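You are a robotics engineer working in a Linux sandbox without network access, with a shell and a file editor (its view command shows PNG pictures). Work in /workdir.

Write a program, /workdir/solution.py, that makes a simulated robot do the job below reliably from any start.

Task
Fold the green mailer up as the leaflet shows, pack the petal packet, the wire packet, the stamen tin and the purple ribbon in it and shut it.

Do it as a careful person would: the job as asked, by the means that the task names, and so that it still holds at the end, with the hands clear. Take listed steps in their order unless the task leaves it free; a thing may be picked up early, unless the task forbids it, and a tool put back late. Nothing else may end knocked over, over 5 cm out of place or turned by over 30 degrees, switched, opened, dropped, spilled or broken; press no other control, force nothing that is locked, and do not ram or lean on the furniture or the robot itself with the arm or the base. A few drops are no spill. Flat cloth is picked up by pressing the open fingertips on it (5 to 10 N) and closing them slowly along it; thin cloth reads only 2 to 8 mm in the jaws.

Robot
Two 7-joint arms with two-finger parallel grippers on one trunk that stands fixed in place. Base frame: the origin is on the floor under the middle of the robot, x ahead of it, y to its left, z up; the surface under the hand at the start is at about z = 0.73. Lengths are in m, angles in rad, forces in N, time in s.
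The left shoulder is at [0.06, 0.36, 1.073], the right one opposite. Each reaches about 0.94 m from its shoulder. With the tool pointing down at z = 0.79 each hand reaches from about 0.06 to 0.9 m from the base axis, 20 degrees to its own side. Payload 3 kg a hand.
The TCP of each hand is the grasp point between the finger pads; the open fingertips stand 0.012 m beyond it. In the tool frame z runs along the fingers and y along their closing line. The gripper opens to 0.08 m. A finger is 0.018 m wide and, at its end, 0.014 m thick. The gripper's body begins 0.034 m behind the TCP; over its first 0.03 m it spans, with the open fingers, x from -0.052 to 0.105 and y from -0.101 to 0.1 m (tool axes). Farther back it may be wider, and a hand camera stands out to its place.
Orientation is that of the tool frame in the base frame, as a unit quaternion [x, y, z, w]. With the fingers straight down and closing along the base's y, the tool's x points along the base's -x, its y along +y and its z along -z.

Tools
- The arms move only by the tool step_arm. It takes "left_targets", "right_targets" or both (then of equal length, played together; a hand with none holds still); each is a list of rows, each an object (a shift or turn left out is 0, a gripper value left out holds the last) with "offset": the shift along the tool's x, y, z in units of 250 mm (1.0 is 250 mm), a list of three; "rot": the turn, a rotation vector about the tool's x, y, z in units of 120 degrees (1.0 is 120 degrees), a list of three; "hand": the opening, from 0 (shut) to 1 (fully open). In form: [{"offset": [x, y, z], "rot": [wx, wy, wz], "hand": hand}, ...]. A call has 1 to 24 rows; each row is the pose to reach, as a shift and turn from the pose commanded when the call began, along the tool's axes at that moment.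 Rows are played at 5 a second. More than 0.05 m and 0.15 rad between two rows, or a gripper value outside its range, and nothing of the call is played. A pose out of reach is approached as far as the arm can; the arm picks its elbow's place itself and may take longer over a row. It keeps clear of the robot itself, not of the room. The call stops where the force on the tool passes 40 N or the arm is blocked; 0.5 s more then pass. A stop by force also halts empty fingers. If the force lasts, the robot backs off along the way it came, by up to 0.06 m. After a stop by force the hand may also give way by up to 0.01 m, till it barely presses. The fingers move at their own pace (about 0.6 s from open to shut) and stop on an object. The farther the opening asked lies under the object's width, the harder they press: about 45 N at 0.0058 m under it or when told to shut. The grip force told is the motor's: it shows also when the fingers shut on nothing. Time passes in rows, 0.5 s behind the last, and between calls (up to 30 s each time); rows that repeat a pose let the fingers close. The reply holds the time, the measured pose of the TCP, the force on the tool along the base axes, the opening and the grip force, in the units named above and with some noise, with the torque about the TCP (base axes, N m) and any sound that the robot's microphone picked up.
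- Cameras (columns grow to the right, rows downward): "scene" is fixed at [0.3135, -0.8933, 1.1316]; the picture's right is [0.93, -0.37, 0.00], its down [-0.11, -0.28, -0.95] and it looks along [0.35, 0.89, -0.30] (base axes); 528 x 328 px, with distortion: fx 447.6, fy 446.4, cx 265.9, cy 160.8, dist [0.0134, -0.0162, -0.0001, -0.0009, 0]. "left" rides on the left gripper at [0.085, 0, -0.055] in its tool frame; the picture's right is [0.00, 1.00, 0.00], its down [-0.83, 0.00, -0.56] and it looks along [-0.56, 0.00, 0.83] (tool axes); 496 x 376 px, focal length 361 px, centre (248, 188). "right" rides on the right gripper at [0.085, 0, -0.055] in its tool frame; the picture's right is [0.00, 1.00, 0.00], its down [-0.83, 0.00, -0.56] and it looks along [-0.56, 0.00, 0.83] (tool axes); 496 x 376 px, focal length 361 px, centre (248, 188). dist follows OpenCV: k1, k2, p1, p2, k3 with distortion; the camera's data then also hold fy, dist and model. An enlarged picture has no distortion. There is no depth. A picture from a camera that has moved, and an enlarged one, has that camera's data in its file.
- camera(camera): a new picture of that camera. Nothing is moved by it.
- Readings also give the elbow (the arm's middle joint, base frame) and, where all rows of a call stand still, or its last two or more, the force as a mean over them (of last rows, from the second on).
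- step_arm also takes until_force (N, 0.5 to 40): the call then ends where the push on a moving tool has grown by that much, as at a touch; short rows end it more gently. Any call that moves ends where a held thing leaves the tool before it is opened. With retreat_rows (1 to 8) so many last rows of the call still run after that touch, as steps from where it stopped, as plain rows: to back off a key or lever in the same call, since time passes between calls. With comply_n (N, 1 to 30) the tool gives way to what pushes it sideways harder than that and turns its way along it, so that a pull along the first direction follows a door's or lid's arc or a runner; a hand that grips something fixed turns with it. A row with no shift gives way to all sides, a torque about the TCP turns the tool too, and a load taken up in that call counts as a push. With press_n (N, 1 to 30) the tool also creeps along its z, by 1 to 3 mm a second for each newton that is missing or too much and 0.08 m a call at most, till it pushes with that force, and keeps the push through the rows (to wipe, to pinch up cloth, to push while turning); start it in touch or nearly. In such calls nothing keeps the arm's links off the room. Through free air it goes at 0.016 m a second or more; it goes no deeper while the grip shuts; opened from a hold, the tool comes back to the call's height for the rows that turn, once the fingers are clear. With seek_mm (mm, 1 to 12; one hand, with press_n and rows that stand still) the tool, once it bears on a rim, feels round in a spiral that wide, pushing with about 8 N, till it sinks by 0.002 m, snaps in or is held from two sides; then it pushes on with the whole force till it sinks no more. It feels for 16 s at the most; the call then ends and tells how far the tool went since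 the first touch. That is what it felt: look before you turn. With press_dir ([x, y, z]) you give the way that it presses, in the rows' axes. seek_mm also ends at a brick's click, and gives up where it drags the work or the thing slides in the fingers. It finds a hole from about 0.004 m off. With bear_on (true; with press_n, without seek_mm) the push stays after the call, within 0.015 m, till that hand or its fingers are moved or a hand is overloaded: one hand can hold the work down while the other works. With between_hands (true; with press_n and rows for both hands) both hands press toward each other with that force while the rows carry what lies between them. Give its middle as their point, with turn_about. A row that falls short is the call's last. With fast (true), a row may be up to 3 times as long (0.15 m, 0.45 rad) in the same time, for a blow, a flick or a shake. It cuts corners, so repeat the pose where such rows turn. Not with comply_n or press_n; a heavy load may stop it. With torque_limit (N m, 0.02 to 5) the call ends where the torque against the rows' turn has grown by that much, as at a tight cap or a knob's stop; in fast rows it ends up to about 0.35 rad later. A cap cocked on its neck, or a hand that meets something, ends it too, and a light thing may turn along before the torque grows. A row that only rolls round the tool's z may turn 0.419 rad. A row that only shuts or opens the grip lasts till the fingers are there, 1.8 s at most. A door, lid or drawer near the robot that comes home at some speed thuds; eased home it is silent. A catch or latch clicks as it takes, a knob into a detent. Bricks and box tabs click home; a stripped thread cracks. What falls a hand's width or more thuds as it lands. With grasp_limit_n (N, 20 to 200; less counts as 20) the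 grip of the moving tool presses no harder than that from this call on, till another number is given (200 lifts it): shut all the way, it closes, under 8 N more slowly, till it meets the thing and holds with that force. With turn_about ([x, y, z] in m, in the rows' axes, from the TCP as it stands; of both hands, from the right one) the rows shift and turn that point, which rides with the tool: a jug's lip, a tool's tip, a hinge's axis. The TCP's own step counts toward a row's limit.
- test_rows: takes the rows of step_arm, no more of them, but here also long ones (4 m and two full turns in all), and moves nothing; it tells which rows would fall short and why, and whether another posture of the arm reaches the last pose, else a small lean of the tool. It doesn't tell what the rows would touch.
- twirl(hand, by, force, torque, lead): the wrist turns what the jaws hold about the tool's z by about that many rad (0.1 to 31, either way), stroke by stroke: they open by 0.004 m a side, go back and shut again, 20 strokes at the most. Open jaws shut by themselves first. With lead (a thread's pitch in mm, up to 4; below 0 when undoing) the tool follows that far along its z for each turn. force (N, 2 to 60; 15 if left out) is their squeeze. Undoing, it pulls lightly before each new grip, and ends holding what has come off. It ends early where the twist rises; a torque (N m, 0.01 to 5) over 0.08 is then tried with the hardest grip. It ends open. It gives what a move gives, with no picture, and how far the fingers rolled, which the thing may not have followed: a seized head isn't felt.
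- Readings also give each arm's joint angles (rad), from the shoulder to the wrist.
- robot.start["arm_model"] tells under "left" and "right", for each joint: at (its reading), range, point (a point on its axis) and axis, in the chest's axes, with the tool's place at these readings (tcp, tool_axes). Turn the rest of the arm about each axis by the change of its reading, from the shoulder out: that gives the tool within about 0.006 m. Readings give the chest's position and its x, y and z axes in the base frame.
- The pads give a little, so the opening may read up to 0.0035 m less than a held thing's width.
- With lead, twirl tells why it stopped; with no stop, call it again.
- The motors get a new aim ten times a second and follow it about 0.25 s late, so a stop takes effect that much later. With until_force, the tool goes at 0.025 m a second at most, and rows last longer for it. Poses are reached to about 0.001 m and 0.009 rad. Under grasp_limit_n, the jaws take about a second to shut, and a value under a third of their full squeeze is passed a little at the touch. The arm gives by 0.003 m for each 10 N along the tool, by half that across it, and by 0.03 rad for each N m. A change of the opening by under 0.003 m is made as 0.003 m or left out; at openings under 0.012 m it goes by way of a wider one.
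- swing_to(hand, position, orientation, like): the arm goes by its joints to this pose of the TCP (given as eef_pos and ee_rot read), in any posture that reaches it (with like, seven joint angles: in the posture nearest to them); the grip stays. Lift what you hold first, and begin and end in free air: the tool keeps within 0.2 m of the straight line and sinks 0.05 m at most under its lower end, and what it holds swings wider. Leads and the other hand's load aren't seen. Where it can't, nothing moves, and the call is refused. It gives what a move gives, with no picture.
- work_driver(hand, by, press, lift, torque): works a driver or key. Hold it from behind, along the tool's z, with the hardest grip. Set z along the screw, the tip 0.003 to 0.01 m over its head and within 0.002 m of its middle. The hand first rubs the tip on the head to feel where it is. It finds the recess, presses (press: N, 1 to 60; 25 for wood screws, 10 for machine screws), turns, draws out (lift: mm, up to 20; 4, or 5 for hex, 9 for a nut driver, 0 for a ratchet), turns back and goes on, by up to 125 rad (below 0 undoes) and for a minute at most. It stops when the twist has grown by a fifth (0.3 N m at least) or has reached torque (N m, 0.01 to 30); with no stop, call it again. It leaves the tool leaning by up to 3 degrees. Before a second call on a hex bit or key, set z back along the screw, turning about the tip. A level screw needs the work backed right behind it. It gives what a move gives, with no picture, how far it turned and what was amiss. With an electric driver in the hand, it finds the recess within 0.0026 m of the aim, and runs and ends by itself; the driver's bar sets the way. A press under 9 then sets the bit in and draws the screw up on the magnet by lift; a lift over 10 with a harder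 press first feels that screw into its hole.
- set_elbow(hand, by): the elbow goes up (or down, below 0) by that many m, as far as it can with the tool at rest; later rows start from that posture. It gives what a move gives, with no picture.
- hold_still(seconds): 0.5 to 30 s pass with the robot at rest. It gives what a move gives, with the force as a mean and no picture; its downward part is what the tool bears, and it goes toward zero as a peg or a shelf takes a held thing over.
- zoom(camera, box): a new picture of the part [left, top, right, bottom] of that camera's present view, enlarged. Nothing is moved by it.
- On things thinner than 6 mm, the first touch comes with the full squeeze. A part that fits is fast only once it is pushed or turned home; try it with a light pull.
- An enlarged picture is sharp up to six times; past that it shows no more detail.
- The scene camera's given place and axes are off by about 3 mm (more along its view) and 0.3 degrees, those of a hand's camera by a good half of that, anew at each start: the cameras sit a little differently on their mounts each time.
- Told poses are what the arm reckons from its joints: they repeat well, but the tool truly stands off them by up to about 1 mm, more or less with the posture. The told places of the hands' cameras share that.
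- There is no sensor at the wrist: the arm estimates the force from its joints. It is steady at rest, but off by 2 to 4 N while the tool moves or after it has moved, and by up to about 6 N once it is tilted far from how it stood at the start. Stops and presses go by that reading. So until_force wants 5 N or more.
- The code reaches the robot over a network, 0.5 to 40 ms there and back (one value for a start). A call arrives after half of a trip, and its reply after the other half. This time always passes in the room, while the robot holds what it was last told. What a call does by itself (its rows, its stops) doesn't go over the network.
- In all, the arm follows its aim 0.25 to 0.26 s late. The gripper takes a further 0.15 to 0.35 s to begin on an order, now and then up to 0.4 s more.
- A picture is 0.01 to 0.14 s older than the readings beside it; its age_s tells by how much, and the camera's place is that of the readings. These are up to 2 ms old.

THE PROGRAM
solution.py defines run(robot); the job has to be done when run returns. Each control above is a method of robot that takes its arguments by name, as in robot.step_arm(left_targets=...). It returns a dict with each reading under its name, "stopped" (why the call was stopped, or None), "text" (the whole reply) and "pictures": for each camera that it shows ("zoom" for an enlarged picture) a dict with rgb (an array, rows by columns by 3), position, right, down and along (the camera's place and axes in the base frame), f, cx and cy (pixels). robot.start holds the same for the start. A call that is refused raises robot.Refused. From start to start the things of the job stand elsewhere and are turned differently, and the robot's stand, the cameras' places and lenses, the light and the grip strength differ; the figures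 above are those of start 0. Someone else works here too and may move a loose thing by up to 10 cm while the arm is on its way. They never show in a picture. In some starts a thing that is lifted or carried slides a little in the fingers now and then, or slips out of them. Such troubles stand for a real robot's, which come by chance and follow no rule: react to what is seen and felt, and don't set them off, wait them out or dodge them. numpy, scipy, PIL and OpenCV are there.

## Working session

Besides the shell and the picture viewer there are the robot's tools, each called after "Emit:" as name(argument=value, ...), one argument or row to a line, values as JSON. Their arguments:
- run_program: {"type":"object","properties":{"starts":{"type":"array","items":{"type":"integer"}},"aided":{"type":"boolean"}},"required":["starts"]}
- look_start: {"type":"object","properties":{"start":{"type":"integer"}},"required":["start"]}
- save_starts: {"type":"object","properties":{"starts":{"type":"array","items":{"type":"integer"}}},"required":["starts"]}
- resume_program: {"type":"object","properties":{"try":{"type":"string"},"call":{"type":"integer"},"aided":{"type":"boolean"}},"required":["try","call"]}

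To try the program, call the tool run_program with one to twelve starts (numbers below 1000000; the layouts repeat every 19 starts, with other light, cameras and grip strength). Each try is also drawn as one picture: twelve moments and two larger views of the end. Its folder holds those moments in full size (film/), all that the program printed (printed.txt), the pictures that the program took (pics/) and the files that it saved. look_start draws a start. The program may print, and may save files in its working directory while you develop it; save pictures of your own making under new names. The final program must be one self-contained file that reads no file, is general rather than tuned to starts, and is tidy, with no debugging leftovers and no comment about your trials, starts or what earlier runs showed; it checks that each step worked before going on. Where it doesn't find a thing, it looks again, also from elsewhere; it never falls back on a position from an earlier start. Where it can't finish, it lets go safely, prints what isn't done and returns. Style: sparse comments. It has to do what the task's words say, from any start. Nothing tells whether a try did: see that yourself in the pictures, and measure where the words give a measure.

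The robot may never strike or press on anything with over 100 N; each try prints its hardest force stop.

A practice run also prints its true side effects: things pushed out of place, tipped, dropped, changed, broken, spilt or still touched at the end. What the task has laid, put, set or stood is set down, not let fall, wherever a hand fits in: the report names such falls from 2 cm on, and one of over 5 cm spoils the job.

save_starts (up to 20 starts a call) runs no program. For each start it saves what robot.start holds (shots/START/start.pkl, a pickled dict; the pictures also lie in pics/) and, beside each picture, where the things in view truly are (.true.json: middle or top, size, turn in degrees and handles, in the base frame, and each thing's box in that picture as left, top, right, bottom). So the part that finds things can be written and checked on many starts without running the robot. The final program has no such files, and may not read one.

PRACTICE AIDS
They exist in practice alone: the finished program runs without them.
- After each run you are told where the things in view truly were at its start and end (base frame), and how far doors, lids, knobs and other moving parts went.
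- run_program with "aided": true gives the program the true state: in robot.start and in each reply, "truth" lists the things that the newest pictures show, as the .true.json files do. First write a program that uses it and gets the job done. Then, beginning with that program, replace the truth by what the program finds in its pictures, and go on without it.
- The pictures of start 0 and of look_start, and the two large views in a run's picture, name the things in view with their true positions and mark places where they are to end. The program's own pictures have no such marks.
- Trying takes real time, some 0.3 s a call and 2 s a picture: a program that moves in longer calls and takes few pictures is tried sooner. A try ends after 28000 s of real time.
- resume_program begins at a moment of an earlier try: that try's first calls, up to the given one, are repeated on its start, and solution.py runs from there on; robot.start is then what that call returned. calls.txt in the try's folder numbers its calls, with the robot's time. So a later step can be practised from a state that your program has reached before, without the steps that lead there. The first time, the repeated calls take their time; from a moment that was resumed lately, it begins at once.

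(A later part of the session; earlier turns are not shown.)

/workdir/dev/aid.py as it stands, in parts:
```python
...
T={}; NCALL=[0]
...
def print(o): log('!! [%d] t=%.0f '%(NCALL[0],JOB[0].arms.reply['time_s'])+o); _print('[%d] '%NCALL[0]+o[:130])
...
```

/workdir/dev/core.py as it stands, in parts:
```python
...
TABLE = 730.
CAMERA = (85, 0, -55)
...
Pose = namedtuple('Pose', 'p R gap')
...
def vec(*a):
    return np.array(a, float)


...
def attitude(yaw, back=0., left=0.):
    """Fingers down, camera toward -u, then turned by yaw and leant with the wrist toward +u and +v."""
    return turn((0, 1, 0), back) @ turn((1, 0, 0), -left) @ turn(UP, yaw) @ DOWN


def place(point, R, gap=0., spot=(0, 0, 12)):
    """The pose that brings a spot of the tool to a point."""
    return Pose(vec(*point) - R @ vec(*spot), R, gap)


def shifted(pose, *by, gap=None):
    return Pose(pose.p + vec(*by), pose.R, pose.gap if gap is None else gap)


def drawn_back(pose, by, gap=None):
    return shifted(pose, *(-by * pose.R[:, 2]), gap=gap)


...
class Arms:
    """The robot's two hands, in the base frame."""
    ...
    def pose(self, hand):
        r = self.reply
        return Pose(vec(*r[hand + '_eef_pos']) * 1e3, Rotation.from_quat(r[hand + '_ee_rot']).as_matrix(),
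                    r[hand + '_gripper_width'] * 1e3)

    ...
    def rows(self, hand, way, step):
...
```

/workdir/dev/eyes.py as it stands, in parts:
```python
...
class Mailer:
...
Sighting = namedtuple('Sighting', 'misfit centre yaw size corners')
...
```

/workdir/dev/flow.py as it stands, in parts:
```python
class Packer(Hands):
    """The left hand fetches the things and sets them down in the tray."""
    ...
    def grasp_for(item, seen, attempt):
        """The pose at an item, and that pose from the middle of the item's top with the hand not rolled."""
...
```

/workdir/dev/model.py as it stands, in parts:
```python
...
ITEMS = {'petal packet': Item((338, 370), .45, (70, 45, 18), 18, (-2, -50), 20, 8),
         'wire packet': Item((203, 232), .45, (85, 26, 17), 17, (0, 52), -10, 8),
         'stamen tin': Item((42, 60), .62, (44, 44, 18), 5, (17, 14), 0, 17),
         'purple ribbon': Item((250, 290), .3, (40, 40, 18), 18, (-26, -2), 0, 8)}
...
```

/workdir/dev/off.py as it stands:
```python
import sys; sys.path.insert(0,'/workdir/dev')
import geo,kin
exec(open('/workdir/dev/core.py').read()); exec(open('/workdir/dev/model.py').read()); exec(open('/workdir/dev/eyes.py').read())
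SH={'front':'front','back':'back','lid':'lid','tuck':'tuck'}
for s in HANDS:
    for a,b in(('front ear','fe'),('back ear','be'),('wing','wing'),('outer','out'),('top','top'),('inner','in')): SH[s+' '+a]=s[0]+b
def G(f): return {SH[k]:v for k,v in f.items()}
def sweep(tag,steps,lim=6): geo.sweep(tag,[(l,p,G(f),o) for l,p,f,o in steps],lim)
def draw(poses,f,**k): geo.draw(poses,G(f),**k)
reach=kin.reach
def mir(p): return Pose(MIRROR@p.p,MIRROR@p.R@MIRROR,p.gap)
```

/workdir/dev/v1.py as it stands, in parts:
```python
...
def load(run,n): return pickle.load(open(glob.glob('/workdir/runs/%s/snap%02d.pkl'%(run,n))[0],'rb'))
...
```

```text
truly, at the end (base frame, m): green mailer right wall top middle [0.509, -0.312, 0.79], turned to 87.7 degrees (shut 90.0, open 0.0); green mailer left wall top middle [0.51, -0.126, 0.789], turned to 93.0 degrees (shut 90.0, open 0.0); green mailer right outer wall middle [0.509, -0.315, 0.761], turned to 89.5 degrees (shut 90.0, open 0.0); green mailer right lid wing middle [0.509, -0.301, 0.767], turned to 96.8 degrees (shut 90.0, open 0.0); green mailer left outer wall middle [0.51, -0.123, 0.761], turned to 89.5 degrees (shut 90.0, open 0.0); green mailer right inner wall middle [0.509, -0.308, 0.761], turned to 91.6 degrees (shut 90.0, open 0.0); green mailer left lid wing middle [0.51, -0.137, 0.767], turned to 96.0 degrees (shut 90.0, open 0.0); green mailer left inner wall middle [0.51, -0.13, 0.761], turned to 86.3 degrees (shut 90.0, open 0.0); green mailer lid middle [0.51, -0.219, 0.789], turned to 89.8 degrees (shut 90.0, open 0.0); parts board middle [0.575, 0.212, 0.733], turned 18.0 degrees; green mailer tuck flap middle [0.456, -0.219, 0.762], turned to 89.8 degrees (shut 90.0, open 0.0); green mailer back wall middle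 [0.566, -0.219, 0.761], turned to 91.2 degrees (shut 90.0, open 0.0); green mailer front wall middle [0.453, -0.219, 0.76], turned to 89.1 degrees (shut 90.0, open 0.0)
truly, parts that move: green mailer left outer wall turns from 90 (shut) to 0 (open) degrees: -0 at the start, -0 to 90.4 on the way, 89.5 at the end; green mailer left front ear turns from 90 (shut) to 0 (open) degrees: -0 at the start, -14.6 to 148.2 on the way, 89.5 at the end; green mailer left wall top turns from 90 (shut) to 0 (open) degrees: 0 at the start, -0.5 to 98.3 on the way, 93 at the end; green mailer front wall turns from 90 (shut) to 0 (open) degrees: 0 at the start, -3.5 to 141.8 on the way, 89.1 at the end; green mailer left back ear turns from 90 (shut) to 0 (open) degrees: 0 at the start, -71.3 to 157.1 on the way, 89.5 at the end; green mailer left inner wall turns from 90 (shut) to 0 (open) degrees: 0 at the start, 0 to 109.5 on the way, 86.3 at the end; green mailer back wall turns from 90 (shut) to 0 (open) degrees: -0 at the start, -0 to 160.1 on the way, 91.2 at the end; green mailer left lid wing turns from 90 (shut) to 0 (open) degrees: 0 at the start, 0 to 161.6 on the way, 96 at the end
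[244] trying to pack the wire packet: an arm cannot follow its way
[308] trying to pack the purple ribbon: an arm cannot follow its way
[388] The mailer is folded, packed and shut.

start 29: the program ran to its end; ended at 763 s after 423 calls; force stops 2, the hardest at 40 N; side effects: parcel left roll is still touched; picture: runs/081_start29/film.png
truly, at the start (base frame, m): green mailer middle [0.482, -0.216, 0.731], turned -56.0 degrees; petal packet middle [0.577, 0.074, 0.745], turned 171.0 degrees; green mailer inside top [0.485, -0.214, 0.733], turned -56.0 degrees; wire packet middle [0.59, 0.158, 0.744], turned 171.0 degrees; stamen tin middle [0.716, 0.052, 0.745], turned 81.0 degrees; purple ribbon middle [0.729, 0.136, 0.745], turned -99.0 degrees; green mailer back wall middle [0.553, -0.168, 0.731], turned to -0.0 degrees (shut 90.0, open 0.0); green mailer right back ear middle [0.617, -0.267, 0.731], turned to 0.0 degrees (shut 90.0, open 0.0); green mailer right outer wall middle [0.551, -0.32, 0.731], turned to -0.0 degrees (shut 90.0, open 0.0); green mailer right wall top middle [0.569, -0.347, 0.731], turned to 0.0 degrees (shut 90.0, open 0.0); green mailer right lid wing middle [0.682, -0.209, 0.731], turned to 0.0 degrees (shut 90.0, open 0.0); green mailer lid middle [0.623, -0.122, 0.731], turned to -0.0 degrees (shut 90.0, open 0.0); green mailer right inner wall middle [0.587, -0.373, 0.731], turned to 0.0 degrees (shut 90.0, open 0.0); green mailer right front ear middle [0.477, -0.36, 0.731], turned to -0.0 degrees (shut 90.0, open 0.0); green mailer front wall middle [0.411, -0.263, 0.731], turned to 0.0 degrees (shut 90.0, open 0.0); green mailer left back ear middle [0.487, -0.072, 0.731], turned to 0.0 degrees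 (shut 90.0, open 0.0)
truly, at the end (base frame, m): green mailer left wall top middle [0.509, -0.168, 0.789], turned to 94.4 degrees (shut 90.0, open 0.0); green mailer left lid wing middle [0.509, -0.176, 0.767], turned to 90.9 degrees (shut 90.0, open 0.0); green mailer left outer wall middle [0.509, -0.165, 0.761], turned to 90.4 degrees (shut 90.0, open 0.0); green mailer left inner wall middle [0.509, -0.171, 0.76], turned to 86.0 degrees (shut 90.0, open 0.0); green mailer lid middle [0.509, -0.26, 0.789], turned to 89.6 degrees (shut 90.0, open 0.0); green mailer tuck flap middle [0.454, -0.26, 0.762], turned to 90.0 degrees (shut 90.0, open 0.0); green mailer back wall middle [0.564, -0.261, 0.761], turned to 91.2 degrees (shut 90.0, open 0.0); green mailer front wall middle [0.451, -0.26, 0.76], turned to 89.2 degrees (shut 90.0, open 0.0); green mailer right lid wing middle [0.507, -0.342, 0.768], turned to 96.5 degrees (shut 90.0, open 0.0); green mailer right inner wall middle [0.507, -0.349, 0.761], turned to 92.2 degrees (shut 90.0, open 0.0); green mailer right wall top middle [0.507, -0.353, 0.79], turned to 87.1 degrees (shut 90.0, open 0.0); green mailer right outer wall middle [0.507, -0.356, 0.761], turned to 89.5 degrees (shut 90.0, open 0.0); parts board middle [0.643, 0.104, 0.733], turned 81.0 degrees; leaflet middle [0.94, -0.153, 0.863], turned -89.0 degrees
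truly, parts that move: green mailer back wall turns from 90 (shut) to 0 (open) degrees: -0 at the start, -0 to 160.8 on the way, 91.2 at the end; green mailer right back ear turns from 90 (shut) to 0 (open) degrees: 0 at the start, -73.5 to 153.8 on the way, 89.5 at the end; green mailer right outer wall turns from 90 (shut) to 0 (open) degrees: -0 at the start, -0.2 to 90.4 on the way, 89.5 at the end; green mailer right wall top turns from 90 (shut) to 0 (open) degrees: 0 at the start, -0.1 to 98.2 on the way, 87.1 at the end; green mailer right lid wing turns from 90 (shut) to 0 (open) degrees: 0 at the start, 0 to 162.6 on the way, 96.5 at the end; green mailer lid turns from 90 (shut) to 0 (open) degrees: -0 at the start, -2.4 to 89.6 on the way, 89.6 at the end; green mailer right inner wall turns from 90 (shut) to 0 (open) degrees: 0 at the start, 0 to 106.4 on the way, 92.2 at the end; green mailer right front ear turns from 90 (shut) to 0 (open) degrees: -0 at the start, -4.6 to 148.8 on the way, 89.5 at the end
[80] trying to lift the front wall: a hand was stopped: stopped in row 7 (left hand): the force on the tool passed its limit at 40 N (t
[145] trying to fold the front wall: a hand was stopped: stopped in row 15 (right hand): the force on the tool passed its limit at 40 N 
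[337] trying to pack the purple ribbon: an arm cannot follow its way
[423] The mailer is folded, packed and shut.

start 31: the program ran to its end; ended at 693 s after 372 calls; force stops 0; side effects: parcel left roll is still touched; picture: runs/081_start31/film.png
truly, at the start (base frame, m): green mailer middle [0.411, -0.261, 0.731], turned -108.0 degrees; petal packet middle [0.644, 0.086, 0.745], turned -94.0 degrees; green mailer inside top [0.415, -0.262, 0.733], turned -108.0 degrees; wire packet middle [0.559, 0.092, 0.744], turned -94.0 degrees; stamen tin middle [0.653, 0.226, 0.745], turned 176.0 degrees; purple ribbon middle [0.568, 0.231, 0.745], turned -4.0 degrees; green mailer left lid wing middle [0.606, -0.214, 0.731], turned to 0.0 degrees (shut 90.0, open 0.0); green mailer left back ear middle [0.528, -0.176, 0.731], turned to 0.0 degrees (shut 90.0, open 0.0); green mailer back wall middle [0.493, -0.288, 0.731], turned to -0.0 degrees (shut 90.0, open 0.0); green mailer lid middle [0.572, -0.314, 0.731], turned to -0.0 degrees (shut 90.0, open 0.0); parts board middle [0.608, 0.149, 0.733], turned 176.0 degrees; green mailer left outer wall middle [0.451, -0.142, 0.731], turned to -0.0 degrees (shut 90.0, open 0.0); green mailer tuck flap middle [0.648, -0.34, 0.731], turned to -0.0 degrees (shut 90.0, open 0.0); green mailer left wall top middle [0.461, -0.111, 0.731], turned to 0.0 degrees (shut 90.0, open 0.0); green mailer left inner wall middle [0.471, -0.081, 0.731], turned to 0.0 degrees (shut 90.0, open 0.0); green mailer right lid wing middle [0.539, -0.415, 0.731], turned to 0.0 degrees (shut 90.0, open 0.0)
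truly, at the end (base frame, m): green mailer left wall top middle [0.511, -0.137, 0.789], turned to 94.3 degrees (shut 90.0, open 0.0); green mailer left lid wing middle [0.511, -0.146, 0.768], turned to 94.5 degrees (shut 90.0, open 0.0); green mailer left outer wall middle [0.511, -0.133, 0.761], turned to 90.4 degrees (shut 90.0, open 0.0); green mailer left inner wall middle [0.511, -0.14, 0.76], turned to 86.1 degrees (shut 90.0, open 0.0); green mailer lid middle [0.512, -0.229, 0.789], turned to 89.4 degrees (shut 90.0, open 0.0); green mailer back wall middle [0.568, -0.229, 0.761], turned to 91.1 degrees (shut 90.0, open 0.0); green mailer tuck flap middle [0.458, -0.229, 0.763], turned to 90.2 degrees (shut 90.0, open 0.0); green mailer front wall middle [0.455, -0.229, 0.76], turned to 89.2 degrees (shut 90.0, open 0.0); green mailer right lid wing middle [0.512, -0.311, 0.768], turned to 95.7 degrees (shut 90.0, open 0.0); green mailer right inner wall middle [0.513, -0.318, 0.762], turned to 93.8 degrees (shut 90.0, open 0.0); green mailer right wall top middle [0.513, -0.322, 0.79], turned to 85.4 degrees (shut 90.0, open 0.0); green mailer right outer wall middle [0.513, -0.325, 0.761], turned to 89.5 degrees (shut 90.0, open 0.0); parts board middle [0.608, 0.149, 0.733], turned 176.0 degrees; leaflet middle [0.869, -0.204, 0.863], turned -88.0 degrees
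truly, parts that move: green mailer left lid wing turns from 90 (shut) to 0 (open) degrees: 0 at the start, 0 to 159.4 on the way, 94.5 at the end; green mailer left back ear turns from 90 (shut) to 0 (open) degrees: 0 at the start, -72.6 to 157 on the way, 90 at the end; green mailer back wall turns from 90 (shut) to 0 (open) degrees: -0 at the start, -0 to 160.5 on the way, 91.1 at the end; green mailer lid turns from 90 (shut) to 0 (open) degrees: -0 at the start, -4.8 to 89.4 on the way, 89.4 at the end; green mailer left outer wall turns from 90 (shut) to 0 (open) degrees: -0 at the start, -0 to 90.4 on the way, 90.4 at the end; green mailer tuck flap turns from 90 (shut) to 0 (open) degrees: -0 at the start, -0 to 109.3 on the way, 90.2 at the end; green mailer left wall top turns from 90 (shut) to 0 (open) degrees: 0 at the start, -0.4 to 98.3 on the way, 94.3 at the end; green mailer left inner wall turns from 90 (shut) to 0 (open) degrees: 0 at the start, 0 to 101.9 on the way, 86.1 at the end
[251] trying to pack the stamen tin: an arm cannot follow its way
[284] trying to pack the purple ribbon: it was moved
[372] The mailer is folded, packed and shut.

start 32: the program ran to its end; ended at 956 s after 589 calls; force stops 0; side effects: none; picture: runs/081_start32/film.png
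truly, at the start (base frame, m): green mailer middle [0.42, -0.12, 0.731], turned -90.0 degrees; petal packet middle [0.396, 0.345, 0.745], turned 83.0 degrees; green mailer inside top [0.424, -0.12, 0.733], turned -90.0 degrees; wire packet middle [0.481, 0.335, 0.744], turned 83.0 degrees; stamen tin middle [0.38, 0.206, 0.745], turned -7.0 degrees; purple ribbon middle [0.464, 0.196, 0.745], turned 173.0 degrees; green mailer tuck flap middle [0.669, -0.121, 0.731], turned to -0.0 degrees (shut 90.0, open 0.0); green mailer lid middle [0.589, -0.121, 0.731], turned to -0.0 degrees (shut 90.0, open 0.0); leaflet middle [0.842, 0.0, 0.863], turned -90.0 degrees; green mailer left lid wing middle [0.591, -0.015, 0.731], turned to 0.0 degrees (shut 90.0, open 0.0); green mailer right lid wing middle [0.59, -0.227, 0.731], turned to 0.0 degrees (shut 90.0, open 0.0); green mailer back wall middle [0.505, -0.121, 0.731], turned to -0.0 degrees (shut 90.0, open 0.0); green mailer left back ear middle [0.505, -0.003, 0.731], turned to 0.0 degrees (shut 90.0, open 0.0); green mailer right back ear middle [0.503, -0.238, 0.731], turned to 0.0 degrees (shut 90.0, open 0.0); green mailer left outer wall middle [0.42, 0.005, 0.731], turned to -0.0 degrees (shut 90.0, open 0.0); parts board middle [0.429, 0.281, 0.733], turned -7.0 degrees
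truly, at the end (base frame, m): green mailer middle [0.511, -0.219, 0.731], turned -90.0 degrees; petal packet middle [0.399, 0.295, 0.745], turned 100.0 degrees; green mailer inside top [0.515, -0.219, 0.733], turned -90.0 degrees; wire packet middle [0.513, -0.165, 0.741], turned 180.0 degrees; stamen tin middle [0.525, -0.202, 0.742], turned 21.0 degrees; purple ribbon middle [0.486, -0.219, 0.742], turned -143.0 degrees; green mailer tuck flap middle [0.567, -0.219, 0.925], turned to 0.1 degrees (shut 90.0, open 0.0); green mailer lid middle [0.567, -0.219, 0.844], turned to 0.6 degrees (shut 90.0, open 0.0); green mailer left lid wing middle [0.568, -0.113, 0.845], turned to 0.1 degrees (shut 90.0, open 0.0); green mailer right lid wing middle [0.567, -0.325, 0.845], turned to 0.1 degrees (shut 90.0, open 0.0); green mailer left wall top middle [0.511, -0.126, 0.79], turned to 87.6 degrees (shut 90.0, open 0.0); green mailer front wall middle [0.454, -0.218, 0.76], turned to 89.0 degrees (shut 90.0, open 0.0); green mailer right wall top middle [0.51, -0.311, 0.79], turned to 87.4 degrees (shut 90.0, open 0.0); green mailer left inner wall middle [0.511, -0.13, 0.761], turned to 91.7 degrees (shut 90.0, open 0.0); green mailer left front ear middle [0.479, -0.126, 0.76], turned to 89.5 degrees (shut 90.0, open 0.0); green mailer left outer wall middle [0.511, -0.123, 0.761], turned to 89.5 degrees (shut 90.0, open 0.0)
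truly, parts that move: green mailer tuck flap turns from 90 (shut) to 0 (open) degrees: -0 at the start, -0 to 0.1 on the way, 0.1 at the end; green mailer lid turns from 90 (shut) to 0 (open) degrees: -0 at the start, -5 to 2.2 on the way, 0.6 at the end; green mailer left lid wing turns from 90 (shut) to 0 (open) degrees: 0 at the start, 0 to 0.1 on the way, 0.1 at the end; green mailer right lid wing turns from 90 (shut) to 0 (open) degrees: 0 at the start, 0 to 0.8 on the way, 0.1 at the end; green mailer back wall turns from 90 (shut) to 0 (open) degrees: -0 at the start, -0 to 160.4 on the way, 89.6 at the end; green mailer left back ear turns from 90 (shut) to 0 (open) degrees: 0 at the start, -72.4 to 155.1 on the way, 89.5 at the end; green mailer right back ear turns from 90 (shut) to 0 (open) degrees: 0 at the start, -72.4 to 152.2 on the way, 89.5 at the end; green mailer left outer wall turns from 90 (shut) to 0 (open) degrees: -0 at the start, -0 to 90.2 on the way, 89.5 at the end
[212] trying to pack the petal packet: an arm cannot follow its way
[242] trying to pack the petal packet: an arm cannot follow its way
[272] trying to pack the petal packet: an arm cannot follow its way
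[302] trying to pack the petal packet: an arm cannot follow its way
[340] trying to pack the stamen tin: it is not to be seen
[358] trying to pack the stamen tin: it is not to be seen
[375] trying to pack the stamen tin: it is not to be seen
[393] trying to pack the stamen tin: it is not to be seen
[414] trying to pack the purple ribbon: a hand was stopped: stopped in row 6 (left hand): the held thing left the tool; the commanded po
[464] trying to pack the petal packet: an arm cannot follow its way
[494] trying to pack the petal packet: an arm cannot follow its way
[524] trying to pack the petal packet: an arm cannot follow its way
[550] trying to pack the petal packet: a hand was stopped: stopped in row 5 (left hand): the held thing left the tool; the commanded pos
[588] Stopped (could not pack the petal packet). Not done: packing, shutting the lid.

start 33: the program ran to its end; ended at 719 s after 380 calls; force stops 1, the hardest at 40 N; side effects: parcel left roll is still touched; picture: runs/081_start33/film.png
truly, at the start (base frame, m): green mailer middle [0.395, -0.201, 0.731], turned -75.0 degrees; petal packet middle [0.615, 0.079, 0.745], turned -162.0 degrees; green mailer inside top [0.399, -0.2, 0.733], turned -75.0 degrees; wire packet middle [0.589, 0.16, 0.744], turned -162.0 degrees; stamen tin middle [0.748, 0.122, 0.745], turned 108.0 degrees; purple ribbon middle [0.722, 0.203, 0.745], turned -72.0 degrees; green mailer back wall middle [0.477, -0.178, 0.731], turned to -0.0 degrees (shut 90.0, open 0.0); green mailer lid middle [0.558, -0.156, 0.731], turned to -0.0 degrees (shut 90.0, open 0.0); green mailer right back ear middle [0.507, -0.292, 0.731], turned to 0.0 degrees (shut 90.0, open 0.0); parts board middle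 [0.66, 0.136, 0.733], turned 108.0 degrees; green mailer right lid wing middle [0.587, -0.258, 0.731], turned to 0.0 degrees (shut 90.0, open 0.0); green mailer right outer wall middle [0.428, -0.322, 0.731], turned to -0.0 degrees (shut 90.0, open 0.0); green mailer left back ear middle [0.445, -0.066, 0.731], turned to 0.0 degrees (shut 90.0, open 0.0); green mailer right wall top middle [0.437, -0.353, 0.731], turned to 0.0 degrees (shut 90.0, open 0.0); green mailer left lid wing middle [0.531, -0.054, 0.731], turned to 0.0 degrees (shut 90.0, open 0.0); green mailer tuck flap middle [0.636, -0.135, 0.731], turned to -0.0 degrees (shut 90.0, open 0.0)
truly, at the end (base frame, m): green mailer left wall top middle [0.514, -0.145, 0.789], turned to 94.4 degrees (shut 90.0, open 0.0); green mailer left lid wing middle [0.514, -0.155, 0.767], turned to 95.9 degrees (shut 90.0, open 0.0); green mailer left outer wall middle [0.514, -0.142, 0.761], turned to 90.4 degrees (shut 90.0, open 0.0); green mailer left inner wall middle [0.514, -0.148, 0.76], turned to 85.9 degrees (shut 90.0, open 0.0); green mailer lid middle [0.514, -0.237, 0.788], turned to 90.0 degrees (shut 90.0, open 0.0); green mailer tuck flap middle [0.46, -0.237, 0.762], turned to 89.6 degrees (shut 90.0, open 0.0); green mailer back wall middle [0.569, -0.238, 0.761], turned to 91.1 degrees (shut 90.0, open 0.0); green mailer front wall middle [0.457, -0.237, 0.76], turned to 89.2 degrees (shut 90.0, open 0.0); green mailer right lid wing middle [0.513, -0.32, 0.767], turned to 94.7 degrees (shut 90.0, open 0.0); green mailer right inner wall middle [0.513, -0.326, 0.761], turned to 92.1 degrees (shut 90.0, open 0.0); green mailer right wall top middle [0.513, -0.33, 0.79], turned to 87.2 degrees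 (shut 90.0, open 0.0); green mailer right outer wall middle [0.513, -0.333, 0.761], turned to 89.5 degrees (shut 90.0, open 0.0); parts board middle [0.66, 0.136, 0.733], turned 108.0 degrees; leaflet middle [0.839, -0.375, 0.863], turned -100.0 degrees
truly, parts that move: green mailer back wall turns from 90 (shut) to 0 (open) degrees: -0 at the start, -0 to 160.8 on the way, 91.1 at the end; green mailer lid turns from 90 (shut) to 0 (open) degrees: -0 at the start, -0.9 to 90 on the way, 90 at the end; green mailer right back ear turns from 90 (shut) to 0 (open) degrees: 0 at the start, -73.5 to 154.6 on the way, 89.5 at the end; green mailer right lid wing turns from 90 (shut) to 0 (open) degrees: 0 at the start, 0 to 159.5 on the way, 94.7 at the end; green mailer right outer wall turns from 90 (shut) to 0 (open) degrees: -0 at the start, -0.8 to 90.4 on the way, 89.5 at the end; green mailer left back ear turns from 90 (shut) to 0 (open) degrees: 0 at the start, -73.5 to 157.6 on the way, 90 at the end; green mailer right wall top turns from 90 (shut) to 0 (open) degrees: 0 at the start, 0 to 98.1 on the way, 87.2 at the end; green mailer left lid wing turns from 90 (shut) to 0 (open) degrees: 0 at the start, 0 to 161.4 on the way, 95.9 at the end
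[78] trying to fold the front wall: a hand was stopped: stopped in row 15 (right hand): the force on the tool passed its limit at 40 N 
[380] The mailer is folded, packed and shut.
```

```bash
cd /workdir; dev/warn 081
```

```text
=== 081_start19 lfw ffw cbw ffw fbw N ht frbe frfe lrs N ht flbe flfe lls N hbtftf ftf flw hbtfrw hbtfrw frw cl N
   241: l joint 1, 2 at its end  3 | 242: l joint 1, 2 at its end  13 | 243:carry l joint 1, 2 at its end  14 | 244:carry l joint 1, 2 at its end  14 | 245:carry l joint 1, 2 at its end  14 | 246:carry l joint 1, 2 at its end  14 | [248] t=464 trying to pack the stamen tin: an arm cannot follow its way | [346] t=665 The mailer is folded, packed and shut.
=== 081_start21 lfw ffw cbw ffw fbw N ht frbe frfe lrs N ht flbe flfe lls N hbtftf ftf flw hbtfrw hbtfrw frw cl N
   pinch_up_front 30 stopped in row 4 (left hand): the force on the tool passed its lim | [30] t=40 trying to lift the front wall: a hand was stopped: stopped in row 4 (left han | 267: l joint 1 at its end (1  24 | 268: l joint 1, 2 at its end  23 | 269:carry l joint 1, 2 at its end  23 | 270:carry l joint 1, 2 at its end  23 | 271:carry l joint 1, 2 at its end  23 | 272:carry l joint 1, 2 at its end  23 | [274] t=496 trying to pack the purple ribbon: an arm cannot follow its way | [361] t=678 The mailer is folded, packed and shut.
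=== 081_start22 lfw ffw cbw ffw fbw N ht frbe frfe lrs N ht flbe flfe lls N hbtftf ftf flw hbtfrw hbtfrw frw cl N
   carry 255 stopped in row 4 (left hand): the held thing left the tool; the c | [255] t=475 trying to pack the stamen tin: a hand was stopped: stopped in row 4 (left h | [327]look 286/369 (-0.1,-0.1,-0.1)tuck:70/51 | [334]look 87/91 (-0.0,0.5,-0.2)tuck:70/51 | [342]look 98/101 (0.1,0.6,-0.1)tuck:70/51 | [354] t=675 The mailer is folded, packed and shut.
=== 081_start24 lfw lfw lfw lfw ffw cbw ffw fbw N ht frbe frfe lrs N ht flbe flfe lls N hbtftf ftf flw hbtfrw hbtfrw frw cl hbtcl N
   [5]look 431/515 (-3.6,3.8,-0.1) | pinch_up_front 61 stopped in row 1 (left hand): the force on the tool passed its lim | [61] t=85 trying to lift the front wall: a hand was stopped: stopped in row 1 (left han | [156]look 123/136 (-0.9,3.3,-0.4) | [194]look 136/143 (-0.9,4.0,-0.3) | [199]look 364/457 (-1.7,1.2,0.3) | [254]look 184/195 (-0.9,4.7,-0.2) | carry 269 stopped in row 3 (left hand): the held thing left the tool; the c | [269] t=504 trying to pack the wire packet: a hand was stopped: stopped in row 3 (left  | [289]look 165/178 (-0.8,5.0,-0.1) | [307]look 151/155 (-0.5,4.5,-0.2) | 308: l joint 1, 2 at its end  18 | 309: l joint 1, 2 at its end  21 | 310:carry l joint 1, 2 at its end  21 | 311:carry l joint 1, 2 at its end  21 | 312:carry l joint 1, 2 at its end  21 | 313:carry l joint 1, 2 at its end  21 | [315] t=568 trying to pack the stamen tin: an arm cannot follow its way | [335]look 160/166 (-0.9,5.0,-0.1) | [353]look 152/158 (-0.6,4.8,-0.2) | 354: l joint 1, 2 at its end  16 | 355: l joint 1, 2 at its end  19 | 356:carry l joint 1, 2 at its end  19 | 357:carry l joint 1,
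=== 081_start26 lfw lfw lfw ffw cbw ffw fbw N ht frbe frfe lrs N ht flbe flfe lls N hbtftf ftf flw hbtfrw hbtfrw frw cl hbtcl N
   pinch_up_front 29 stopped in row 6 (left hand): the force on the tool passed its lim | [29] t=36 trying to lift the front wall: a hand was stopped: stopped in row 6 (left han | pinch_up_front 42 stopped in row 1 (right hand): the force on the tool passed its li | [42] t=53 trying to lift the front wall: a hand was stopped: stopped in row 1 (right ha | 286: l joint 1, 2 at its end  23 | 287: l joint 1, 2 at its end  23 | 288:carry l joint 1, 2 at its end  23 | 289:carry l joint 1, 2 at its end  23 | 290:carry l joint 1, 2 at its end  23 | 291:carry l joint 1, 2 at its end  23 | [293] t=532 trying to pack the purple ribbon: an arm cannot follow its way | [380] t=717 The mailer is folded, packed and shut.
=== 081_start28 lfw ffw cbw ffw fbw N ht frbe frfe lrs N ht flbe flfe lls N hbtftf ftf flw hbtfrw hbtfrw frw cl N
   237: l joint 1, 2 at its end  21 | 238: l joint 1, 2 at its end  21 | 239:carry l joint 1, 2 at its end  22 | 240:carry l joint 1, 2 at its end  22 | 241:carry l joint 1, 2 at its end  22 | 242:carry l joint 1, 2 at its end  22 | [244] t=457 trying to pack the wire packet: an arm cannot follow its way | 301: l joint 1, 2 at its end  22 | 302: l joint 1, 2 at its end  22 | 303:carry l joint 1, 2 at its end  22 | 304:carry l joint 1, 2 at its end  22 | 305:carry l joint 1, 2 at its end  22 | 306:carry l joint 1, 2 at its end  22 | [308] t=546 trying to pack the purple ribbon: an arm cannot follow its way | [388] t=716 The mailer is folded, packed and shut.
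=== 081_start29 lfw lfw lfw lfw lfw ffw cbw ffw fbw N ht frbe frfe lrs N ht flbe flfe lls N hbtftf ftf flw hbtfrw hbtfrw frw cl hbtcl N
   pinch_up_front 80 stopped in row 7 (left hand): the force on the tool passed its lim | [80] t=119 trying to lift the front wall: a hand was stopped: stopped in row 7 (left ha | overfold_front 145 stopped in row 15 (right hand): the force on the tool passed its  | [145] t=243 trying to fold the front wall: a hand was stopped: stopped in row 15 (right | 330: l joint 1, 2 at its end  19 | 331: l joint 1, 2 at its end  20 | 332:carry l joint 1, 2 at its end  20 | 333:carry l joint 1, 2 at its end  20 | 334:carry l joint 1, 2 at its end  20 | 335:carry l joint 1, 2 at its end  20 | [337] t=583 trying to pack the purple ribbon: an arm cannot follow its way | [423] t=763 The mailer is folded, packed and shut.
=== 081_start31 lfw ffw cbw ffw fbw N ht frbe frfe lrs N ht flbe flfe lls N hbtftf ftf flw hbtfrw hbtfrw frw cl hbtcl N
   244: l joint 1, 2 at its end  11 | 245: l joint 1, 2 at its end  17 | 246:carry l joint 1, 2 at its end  18 | 247:carry l joint 1, 2 at its end  18 | 248:carry l joint 1, 2 at its end  18 | 249:carry l joint 1, 2 at its end  18 | [251] t=465 trying to pack the stamen tin: an arm cannot follow its way | [284] t=512 trying to pack the purple ribbon: it was moved | [372] t=693 The mailer is folded, packed and shut.
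=== 081_start32 lfw ffw cbw ffw fbw N ht frbe frfe lrs N ht flbe flfe lls N
   [4]look 406/510 (0.3,0.3,0.2) | 205: l joint 1 at its end (1  6 | 206: l joint 1, 2 at its end  15 | 207:carry l joint 1, 2 at its end  15 | 208:carry l joint 1, 2 at its end  15 | 209:carry l joint 1, 2 at its end  15 | 210:carry l joint 1, 2 at its end  15 | [212] t=419 trying to pack the petal packet: an arm cannot follow its way | 235: l joint 1 at its end (1  6 | 236: l joint 1, 2 at its end  16 | 237:carry l joint 1, 2 at its end  15 | 238:carry l joint 1, 2 at its end  15 | 239:carry l joint 1, 2 at its end  15 | 240:carry l joint 1, 2 at its end  15 | lower 242 stopped in row 3 (left hand): the force on the tool changed by as | [242] t=463 trying to pack the petal packet: an arm cannot follow its way | 265: l joint 1 at its end (1  7 | 266: l joint 1, 2 at its end  16 | 267:carry l joint 1, 2 at its end  16 | 268:carry l joint 1, 2 at its end  16 | 269:carry l joint 1, 2 at its end  16 | 270:carry l joint 1, 2 at its end  16 | [272] t=507 trying to pack the petal packet: an arm cannot follow its way | 295: l joint 1, 2 at its end  6 | 296: l joint 1, 2 at its end  15 | 297:ca
=== 081_start33 lfw ffw cbw ffw fbw N ht frbe frfe lrs lrs N ht flbe flfe lls N hbtftf ftf flw hbtfrw hbtfrw frw cl hbtcl N
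   37:overfold_front r joint 4 at its end (1  22 | overfold_front 78 stopped in row 15 (right hand): the force on the tool passed its l | [78] t=145 trying to fold the front wall: a hand was stopped: stopped in row 15 (right  | [380] t=719 The mailer is folded, packed and shut.
```

```bash
cd /workdir; for s in 19 28; do sed -n '/SIGHT 2[0-9] petal/,/cannot follow/p' runs/081_start$s/log.txt | grep -E "^    q|SIGHT|swung|MISS|twisted l" | cut -c1-60 | sed 's/e(.*//' | tr '\n' ';' | sed 's/  */ /g; s/SIGHT [0-9]* //g' | cut -c1-1500; echo; done; dev/ev 081_start32 'SIGHT|^!!|^    q l|MISS' 110 | sed -n '/petal packet: an arm/,$p' | sed 's/e(.*//' | sed -n '28,52p'; dev/ev 081 'LOOK.* lid=[5-9]' 100 | grep -v == | cut -c1-90
```

```text
[194] petal packet [672.0, 238.0, 742.0] yaw 120 m0;[196] petal packet [669.0, 237.0, 745.0] yaw 120 m0; q r[-0.3,-0.1,0.0,2.3,0.3,1.1,-2.1]; q l[1.4,0.7,-0.6,1.5,0.4,1.1,0.7];[210] MISSING ['wp', 'st', 'pr'] pp[-2, -49, 12] t0 y-179; q l[1.3,-0.3,-0.9,2.3,-0.3,1.1,0.5];[212] wire packet [749.0, 283.0, 739.0] yaw 120 m1.;[214] wire packet [743.0, 280.0, 744.0] yaw -60 m0.; q r[-0.3,-0.1,0.0,2.3,0.3,1.1,-2.1]; q l[1.6,0.8,-0.9,1.5,0.6,1.2,0.6];[228] MISSING ['st', 'pr'] pp[-2, -49, 12] t0 y-179 wp[-1, ; q l[2.3,0.4,-2.1,2.3,0.4,1.1,0.0];[230] stamen tin [740.0, 117.0, 744.0] yaw -1 m0.4 ; twisted left[2.7, -1.0, -2.2, 1.7, -1.2, 0.7, 0.7];[232] stamen tin [741.0, 116.0, 743.0] yaw 1 m0.3 h; twisted left[2.7, -1.2, -2.2, 1.6, -1.3, 0.7, 0.7]; twisted left[2.7, -1.3, -2.2, 1.6, -1.4, 0.7, 0.7]; twisted left[2.7, -1.3, -2.2, 1.6, -1.4, 0.7, 0.7]; twisted left[2.7, -1.2, -2.2, 1.6, -1.4, 0.8, 0.7]; twisted left[2.6, -0.9, -2.0, 2.3, -1.7, 0.8, 1.8]; q r[-0.3,-0.2,0.0,2.3,0.3,1.1,-2.1]; twisted left[2.9, -1.7, -1.6, 1.9, -2.0, 1.6, 1.6]; twisted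 left[2.9, -1.7, -1.6, 1.9, -2.0, 1.6, 1.6]; twisted left[2.9, -1.7, -1.6, 1.9, -2.0, 1.6, 1.6]; twisted left[2.9, -1.7, -1.6, 1.9, -2.0, 1.6, 1.6]; twisted left[2.9, -1.7, -1.6, 1.9, -2.0, 1.6, 1.6]; twisted left[2.9, -1.7, -1.6, 1.9, -2.0, 1.6, 1.6]; twisted left[2.5, -1.5, -1.9, 1.6, -1.7, 1.0, 0.7]; twisted left[2.6, -1.5, -1.9, 1.6, -1.7, 1.0, 0.7];

[208] petal packet [519.0, 258.0, 745.0] yaw 108 m0;[210] petal packet [521.0, 257.0, 745.0] yaw 108 m0; q r[-0.3,-0.1,-0.0,2.3,0.3,1.1,-2.1]; q l[1.5,0.7,-0.8,1.5,0.5,1.2,0.6];[224] MISSING ['wp', 'st', 'pr'] pp[-1, -47, 12] t0 y-179; q l[1.5,-0.4,-1.1,2.3,-0.4,1.1,0.6];[226] wire packet [604.0, 285.0, 739.0] yaw 107 m0.;[228] wire packet [602.0, 282.0, 744.0] yaw 108 m0.; twisted left[2.2, -0.9, -2.2, 2.2, -1.0, 0.6, -0.5]; twisted left[2.3, -0.9, -2.3, 2.1, -1.1, 0.6, -0.5]; twisted left[2.3, -0.9, -2.3, 2.1, -1.1, 0.6, -0.5]; twisted left[2.2, -0.8, -2.2, 2.2, -1.0, 0.6, -0.5]; twisted left[2.7, -0.9, -2.1, 2.2, -1.4, 0.8, 1.5]; q r[-0.3,-0.1,-0.0,2.3,0.3,1.1,-2.1]; twisted left[2.9, -1.7, -1.6, 1.9, -1.8, 1.6, 1.6]; twisted left[2.9, -1.7, -1.6, 1.9, -1.8, 1.6, 1.6]; twisted left[2.9, -1.7, -1.6, 1.9, -1.8, 1.6, 1.6]; twisted left[2.9, -1.7, -1.6, 1.9, -1.8, 1.6, 1.6]; twisted left[2.9, -1.7, -1.6, 1.9, -1.8, 1.6, 1.6]; twisted left[2.9, -1.7, -1.6, 1.9, -1.8, 1.6, 1.6]; twisted left[2.0, -1.4, -1.9, 2.1, -1.6, 1.1, -0.3]; twisted left[2.0, -1.5, -1.9, 2.1, -1.6, 1.1, -0.3];

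!! [302] t=551 trying to pack the petal packet: an arm cannot follow its way
    q l[2.3,-1.1,-1.4,2.1,-1.0,1.2,-0.3]
    q l[1.0,0.6,-0.1,1.5,0.0,1.1,0.9]
[310] MISSING ['pp', 'wp', 'st', 'pr']
    q l[0.7,-0.2,-0.4,2.3,-0.1,1.0,0.4]
[312] SIGHT 46 wire packet [481.0, 338.0, 740.0] yaw 84 m0.7 h17 err[-0.4, 3.2, -3.5]
[314] SIGHT 47 wire packet [480.0, 336.0, 744.0] yaw 83 m0.2 h17 err[-0.6, 0.7, 0.5]
    q l[1.6,0.8,-0.9,1.5,0.6,1.2,0.6]
[328] MISSING ['pp', 'st', 'pr'] wp[2, 54, 11] t0 y180
    q l[2.4,0.4,-2.1,2.3,0.4,1.1,0.0]
[330] SIGHT 49 stamen tin None
    q l[2.5,0.9,-2.3,2.6,0.7,1.3,-0.2]
[332] SIGHT 50 stamen tin None
    q l[2.4,0.8,-1.8,2.2,0.8,1.3,0.2]
[334] SIGHT 51 stamen tin None
    q l[1.5,0.8,-1.3,1.6,0.8,1.4,0.1]
[336] SIGHT 52 stamen tin None
    q l[1.4,0.6,-1.6,2.0,0.6,1.2,-0.5]
[338] SIGHT 53 stamen tin None
    q l[2.0,1.0,-2.3,2.7,0.7,1.3,-0.8]
[340] SIGHT 54 stamen tin None
!! [340] t=607 trying to pack the stamen tin: it is not to be seen
    q l[2.0,0.4,-1.6,2.1,0.8,1.0,-1.5]
    q l[0.9,0.6,0.0,1.5,-0.0,1.1,0.9]
[346] MISSING ['pp', 'st', 'pr'] wp[2, 54, 11] t0 y180
[307] LOOK 44 83/86 (518,-215,-7.2) lid=9 tuck=34 err(-1.5,-1.6,-0.7) back:86/91 lid:9/2
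[346] LOOK 49 272/283 (520,-215,-7.0) lid=90 tuck=90 err(-0.2,-0.5,0.2) lt:88/94 li:92/86
[319] LOOK 46 73/77 (510,-219,0.8) lid=6 tuck=54 err(-0.4,-0.2,0.1) lid:6/2
[361] LOOK 51 293/300 (509,-219,0.5) lid=89 tuck=90 err(-0.5,0.4,-0.1) lt:88/95 li:92/85
[314] LOOK 44 73/78 (537,-221,-0.4) lid=9 tuck=78 err(0.1,-0.9,-0.0) lid:9/3
[354] LOOK 49 284/292 (537,-222,-0.7) lid=89 tuck=90 err(-0.4,-0.4,-0.1) lt:88/94 li:92/86
[404] LOOK 54 71/74 (505,-218,-0.2) lid=8 tuck=56 err(-1.9,-2.0,-0.1) lid:8/3 li:92/98
[444] LOOK 59 221/259 (506,-213,-0.2) lid=84 tuck=90 err(-1.9,1.5,0.1) lw:104/96 lt:88/95 
[333] LOOK 46 94/97 (514,-219,-0.0) lid=5 tuck=51 err(0.7,-0.7,0.2) 
[373] LOOK 51 248/267 (514,-218,-0.1) lid=85 tuck=90 err(1.0,0.7,0.2) lt:88/93 li:92/86
[348] LOOK 48 86/93 (510,-219,0.0) lid=8 tuck=50 err(0.7,-1.0,-0.1) back:87/91 lid:8/1
[388] LOOK 53 233/245 (510,-219,-0.2) lid=89 tuck=90 err(0.8,0.2,0.1) lt:88/93 li:92/86
[417] LOOK 53 251/265 (508,-260,-0.5) lid=85 tuck=90 err(0.2,-0.2,-0.0) lt:88/95 li:92/85
[325] LOOK 47 73/75 (512,-229,0.3) lid=6 tuck=53 err(-0.1,-0.6,-0.4) li:92/97
[365] LOOK 52 259/271 (512,-228,0.3) lid=85 tuck=90 err(0.4,0.6,-0.2) lt:88/93 li:92/86
[334] LOOK 41 76/78 (515,-237,0.6) lid=9 tuck=50 err(1.0,-0.7,0.0) lid:9/3
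[342] LOOK 42 119/127 (515,-238,0.2) lid=5 lw=96 err(0.5,-0.6,-0.1) 
[373] LOOK 46 255/269 (514,-237,-0.3) lid=85 tuck=90 err(0.5,0.4,0.0) lt:88/95 li:92/85
```

```bash
cd /workdir; cat dev/kin.py; python3 -c "
import pickle
s=pickle.load(open('shots/0/start.pkl','rb'))
for j in s['arm_model']['left']['joints'] if 'joints' in s['arm_model']['left'] else [s['arm_model']['left']]: print(j)
" | cut -c1-200
```

```text
import pickle,json,numpy as np
from geo import *
AM=pickle.load(open('/workdir/shots/0/start.pkl','rb'))['arm_model']; CH=np.array([0,0,1.073])
POSES=json.load(open('/workdir/dev/poses.json'))
def rod(a,t):
    K=np.array([[0,-a[2],a[1]],[a[2],0,-a[0]],[-a[1],a[0],0]]); return np.eye(3)+np.sin(t)*K+(1-np.cos(t))*K@K
def fk(h,q):
    m=AM[h]; R=np.eye(3); t=CH.copy(); P=[];Ax=[]
    for a,p,q0,qi in zip(np.array(m['axis']),np.array(m['point']),m['at'],q):
        a=a/np.linalg.norm(a); P.append(R@p+t); Ax.append(R@a); Ri=rod(a,qi-q0); t=t+R@(p-Ri@p); R=R@Ri
    return R@m['tcp']+t,R@np.array(m['tool_axes']).T,np.array(P),np.array(Ax)
def twist(R,h):
    z=-R[:,2]; ax=np.cross([0,0,1.],z); n=np.linalg.norm(ax); tv=ax/n*np.arctan2(n,z[2]) if n>1e-9 else ax*0
    Y=Rot.from_rotvec(-tv).as_matrix()@R@DOWN; y=np.degrees(np.arctan2(Y[1,0],Y[0,0])); c=-80 if h=='left' else 70
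    return tv,(y-c+180)%360-180+c
def ik(h,p,R,q=None):
    lo,hi=np.array(AM[h]['range']).T
    if q is None:
        s=-1 if h=='left' else 1; az=np.arctan2(p[1]+.36*s,p[0]-.06); q=np.array([s*az,.5,0,2.,0,.7,-s*(twist(R,h)[1]*D-az)]); q=np.clip(q,lo,hi)
    for i in range(60):
        t,Rt,P,Ax=fk(h,q); e=np.r_[p-t,.3*Rot.from_matrix(R@Rt.T).as_rotvec()]
        J=np.vstack([np.cross(Ax,t-P).T,.3*Ax.T]); Ji=J.T@np.linalg.inv(J@J.T+2e-4*np.eye(6))
        g=np.array([0,0,-.1*q[2],0,-.02*q[4],0,0])+np.maximum(lo+.3-q,0)*.3+np.minimum(hi-.3-q,0)*.3
        dq=Ji@e+(np.eye(7)-Ji@J)@g*(i<50); q=np.clip(q+dq*min(1,.3/np.abs(dq).max()),lo,hi)
    return q,np.linalg.norm(e)*1e3,min((q-lo).min(),(hi-q).min())
def caps(h,q):
    t,R,P,Ax=fk(h,q); seg=lambda a,b,r:[(a+(b-a)*s,r) for s in np.linspace(0,1,6)]
    f=P[4]-Ax[4]*.384*np.sign(Ax[4]@(P[4]-P[3]))
    return seg(P[1],P[3],.065)+seg(f,P[4],.06)+seg(P[4],P[6]+0,.055)+seg(t-R[:,2]*.15,t-R[:,2]*.25,.048)
def world(pose,lay):
    x,y,h=lay; M=Rz(h); return np.array([x,y,.73])+M@pose[0]*1e-3,M@pose[1]
def reach(tag,pairs,lays=None):
    """pairs: list of (left pose|None, right pose|None)"""
    out=[]
    for i,lay in (enumerate(POSES) if lays is None else lays.items()):
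        err={'left':0,'right':0}; mg={'left':9,'right':9}; gap=999; low=999
        for pr in pairs:
            C=[]
            for h,ps in zip(('left','right'),pr):
                if ps is None: continue
                q,e,m=ik(h,*world(ps,lay)); err[h]=max(err[h],e); mg[h]=min(mg[h],m); C.append(caps(h,q))
                low=min(low,min(c[2]-r-.73 for c,r in C[-1])*1e3)
            if len(C)==2: gap=min(gap,min(np.linalg.norm(a-b)-r-s for a,r in C[0] for b,s in C[1])*1e3)
        f=''.join(' %s%s'%(h[0].upper(),'!%d'%err[h] if err[h]>2 else '~%.2f'%mg[h]) for h in err if err[h]>2 or mg[h]<.15)
        if gap<30: f+=' gap%d'%gap
        if low<35: f+=' low%d'%low
        if f: out.append('%s:%s'%(i,f))
    print(tag,'reach:',' |'.join(out) or 'ok')
{'at': [0.10001, -0.4393, 0.11746, 2.6543, 0.06178, 0.92415, 0.16947], 'range': [[-2.86234, 2.86234], [-1.72788, 1.72788], [-2.86234, 2.86234], [0.10472, 3.03687], [-2.86234, 2.86234], [-0.57596, 3.12
```

```bash
cd /workdir; cat > dev/drift.py <<'E'
exec(open('/workdir/dev/off.py').read())
LO,HI=np.array(kin.AM['left']['range']).T
def solve(q,pose,h='left',n=8):
    for i in range(n):
        t,Rt,P,Ax=kin.fk(h,q); e=np.r_[pose.p/1e3-t,Rotation.from_matrix(pose.R@Rt.T).as_rotvec()]
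        J=np.vstack([np.cross(Ax,t-P).T,Ax.T]); q=q+J.T@np.linalg.solve(J@J.T+1e-5*np.eye(6),e)
    return q
def follow(q,way,h='left'):
    a=Arms.__new__(Arms); t,R,_,_=kin.fk(h,q); a.aim={h:Pose(t*1e3,R,80)}; qs=[]
    for p in a.rows(h,way,10): q=solve(q,p,h,2); qs.append(q)
    return np.array(qs)
E
cat > /tmp/a.py <<'E'
exec(open('/workdir/dev/drift.py').read()); exec(open('/workdir/dev/job.py').read()); exec(open('/workdir/dev/flow.py').read())
S=place((520,220,TABLE+330),attitude(0),80,(0,0,0))
q=solve(vec(1.5,-.4,-1.1,2.3,-.4,1.1,.6),S); print(q.round(1))
seen=Sighting(0,vec(602,282,744),108,vec(85,26,17),0); g,_=Packer.grasp_for(ITEMS['wire packet'],seen,0); ab=drawn_back(g,70)
print(follow(q,[shifted(ab,0,0,60),ab,g])[-1].round(1),'logged 2.3,-.9,-2.3,2.1,-1.1,.6,-.5')
box=Mailer((510,-219,TABLE),0); M=place((400,-199,TABLE+300),attitude(0),80,CAMERA)
q=solve(vec(1.6,.8,-.9,1.5,.6,1.2,.6),M); print(q.round(1),follow(q,[S])[-1].round(1),'logged 2.3,.4,-2.1,2.3,.4,1.1,0')
q=solve(vec(1.0,.6,-.1,1.5,0,1.1,.9),M); print(q.round(1),follow(q,[S])[-1].round(1),'logged .7,-.2,-.4,2.3,-.1,1,.4')
E
python3 /tmp/a.py; sed -n '/SIGHT 2[0-9] petal/,/cannot follow/p' runs/081_start32/log.txt | grep -E "^    q|twisted l" | cut -c1-60 | sed 's/e(.*//' | uniq | tr '\n' ';' | sed 's/  */ /g'; grep -B3 -m1 'SIGHT 2[0-9] petal' runs/081_start32/log.txt | cut -c1-100
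```

```text
[ 1.5 -0.4 -1.1  2.3 -0.4  1.1  0.6]
[ 2.3 -0.9 -2.3  2.1 -1.1  0.6 -0.5] logged 2.3,-.9,-2.3,2.1,-1.1,.6,-.5
[ 1.6  0.8 -0.9  1.5  0.6  1.2  0.6] [ 2.4  0.3 -2.2  2.3  0.3  1.1  0. ] logged 2.3,.4,-2.1,2.3,.4,1.1,0
[ 1.   0.6 -0.1  1.5  0.   1.1  0.9] [ 0.7 -0.2 -0.4  2.3 -0.1  1.   0.4] logged .7,-.2,-.4,2.3,-.1,1,.4
 q l[0.7,-0.6,-0.3,2.7,-0.2,1.1,0.5]; twisted left[2.9, -0.7, -2.3, 2.3, -1.2, 0.6, 1.5]; q r[-0.3,-0.2,0.0,2.3,0.3,1.1,-2.1]; twisted left[2.9, -1.7, -1.6, 1.9, -1.8, 1.6, 1.6]; twisted left[1.3, -1.4, -1.9, 2.7, -1.7, 1.2, -0.8]; twisted left[1.4, -1.4, -2.0, 2.7, -1.8, 1.2, -0.8];    swung left[1.0, 0.0, -0.4, 2.2, 0.3, 0.8, -1.2]e(0.2,-0.3,-0.2|0.12)
[190] LOOK 25 349/387 (510,-219,-0.1)  err(-0.5,1.1,-0.1) lid:5/1
    q l[0.7,-0.2,-0.4,2.3,-0.1,1.0,0.4]e(0.2,0.1,0.2|0.16)
[192] SIGHT 26 petal packet None
```

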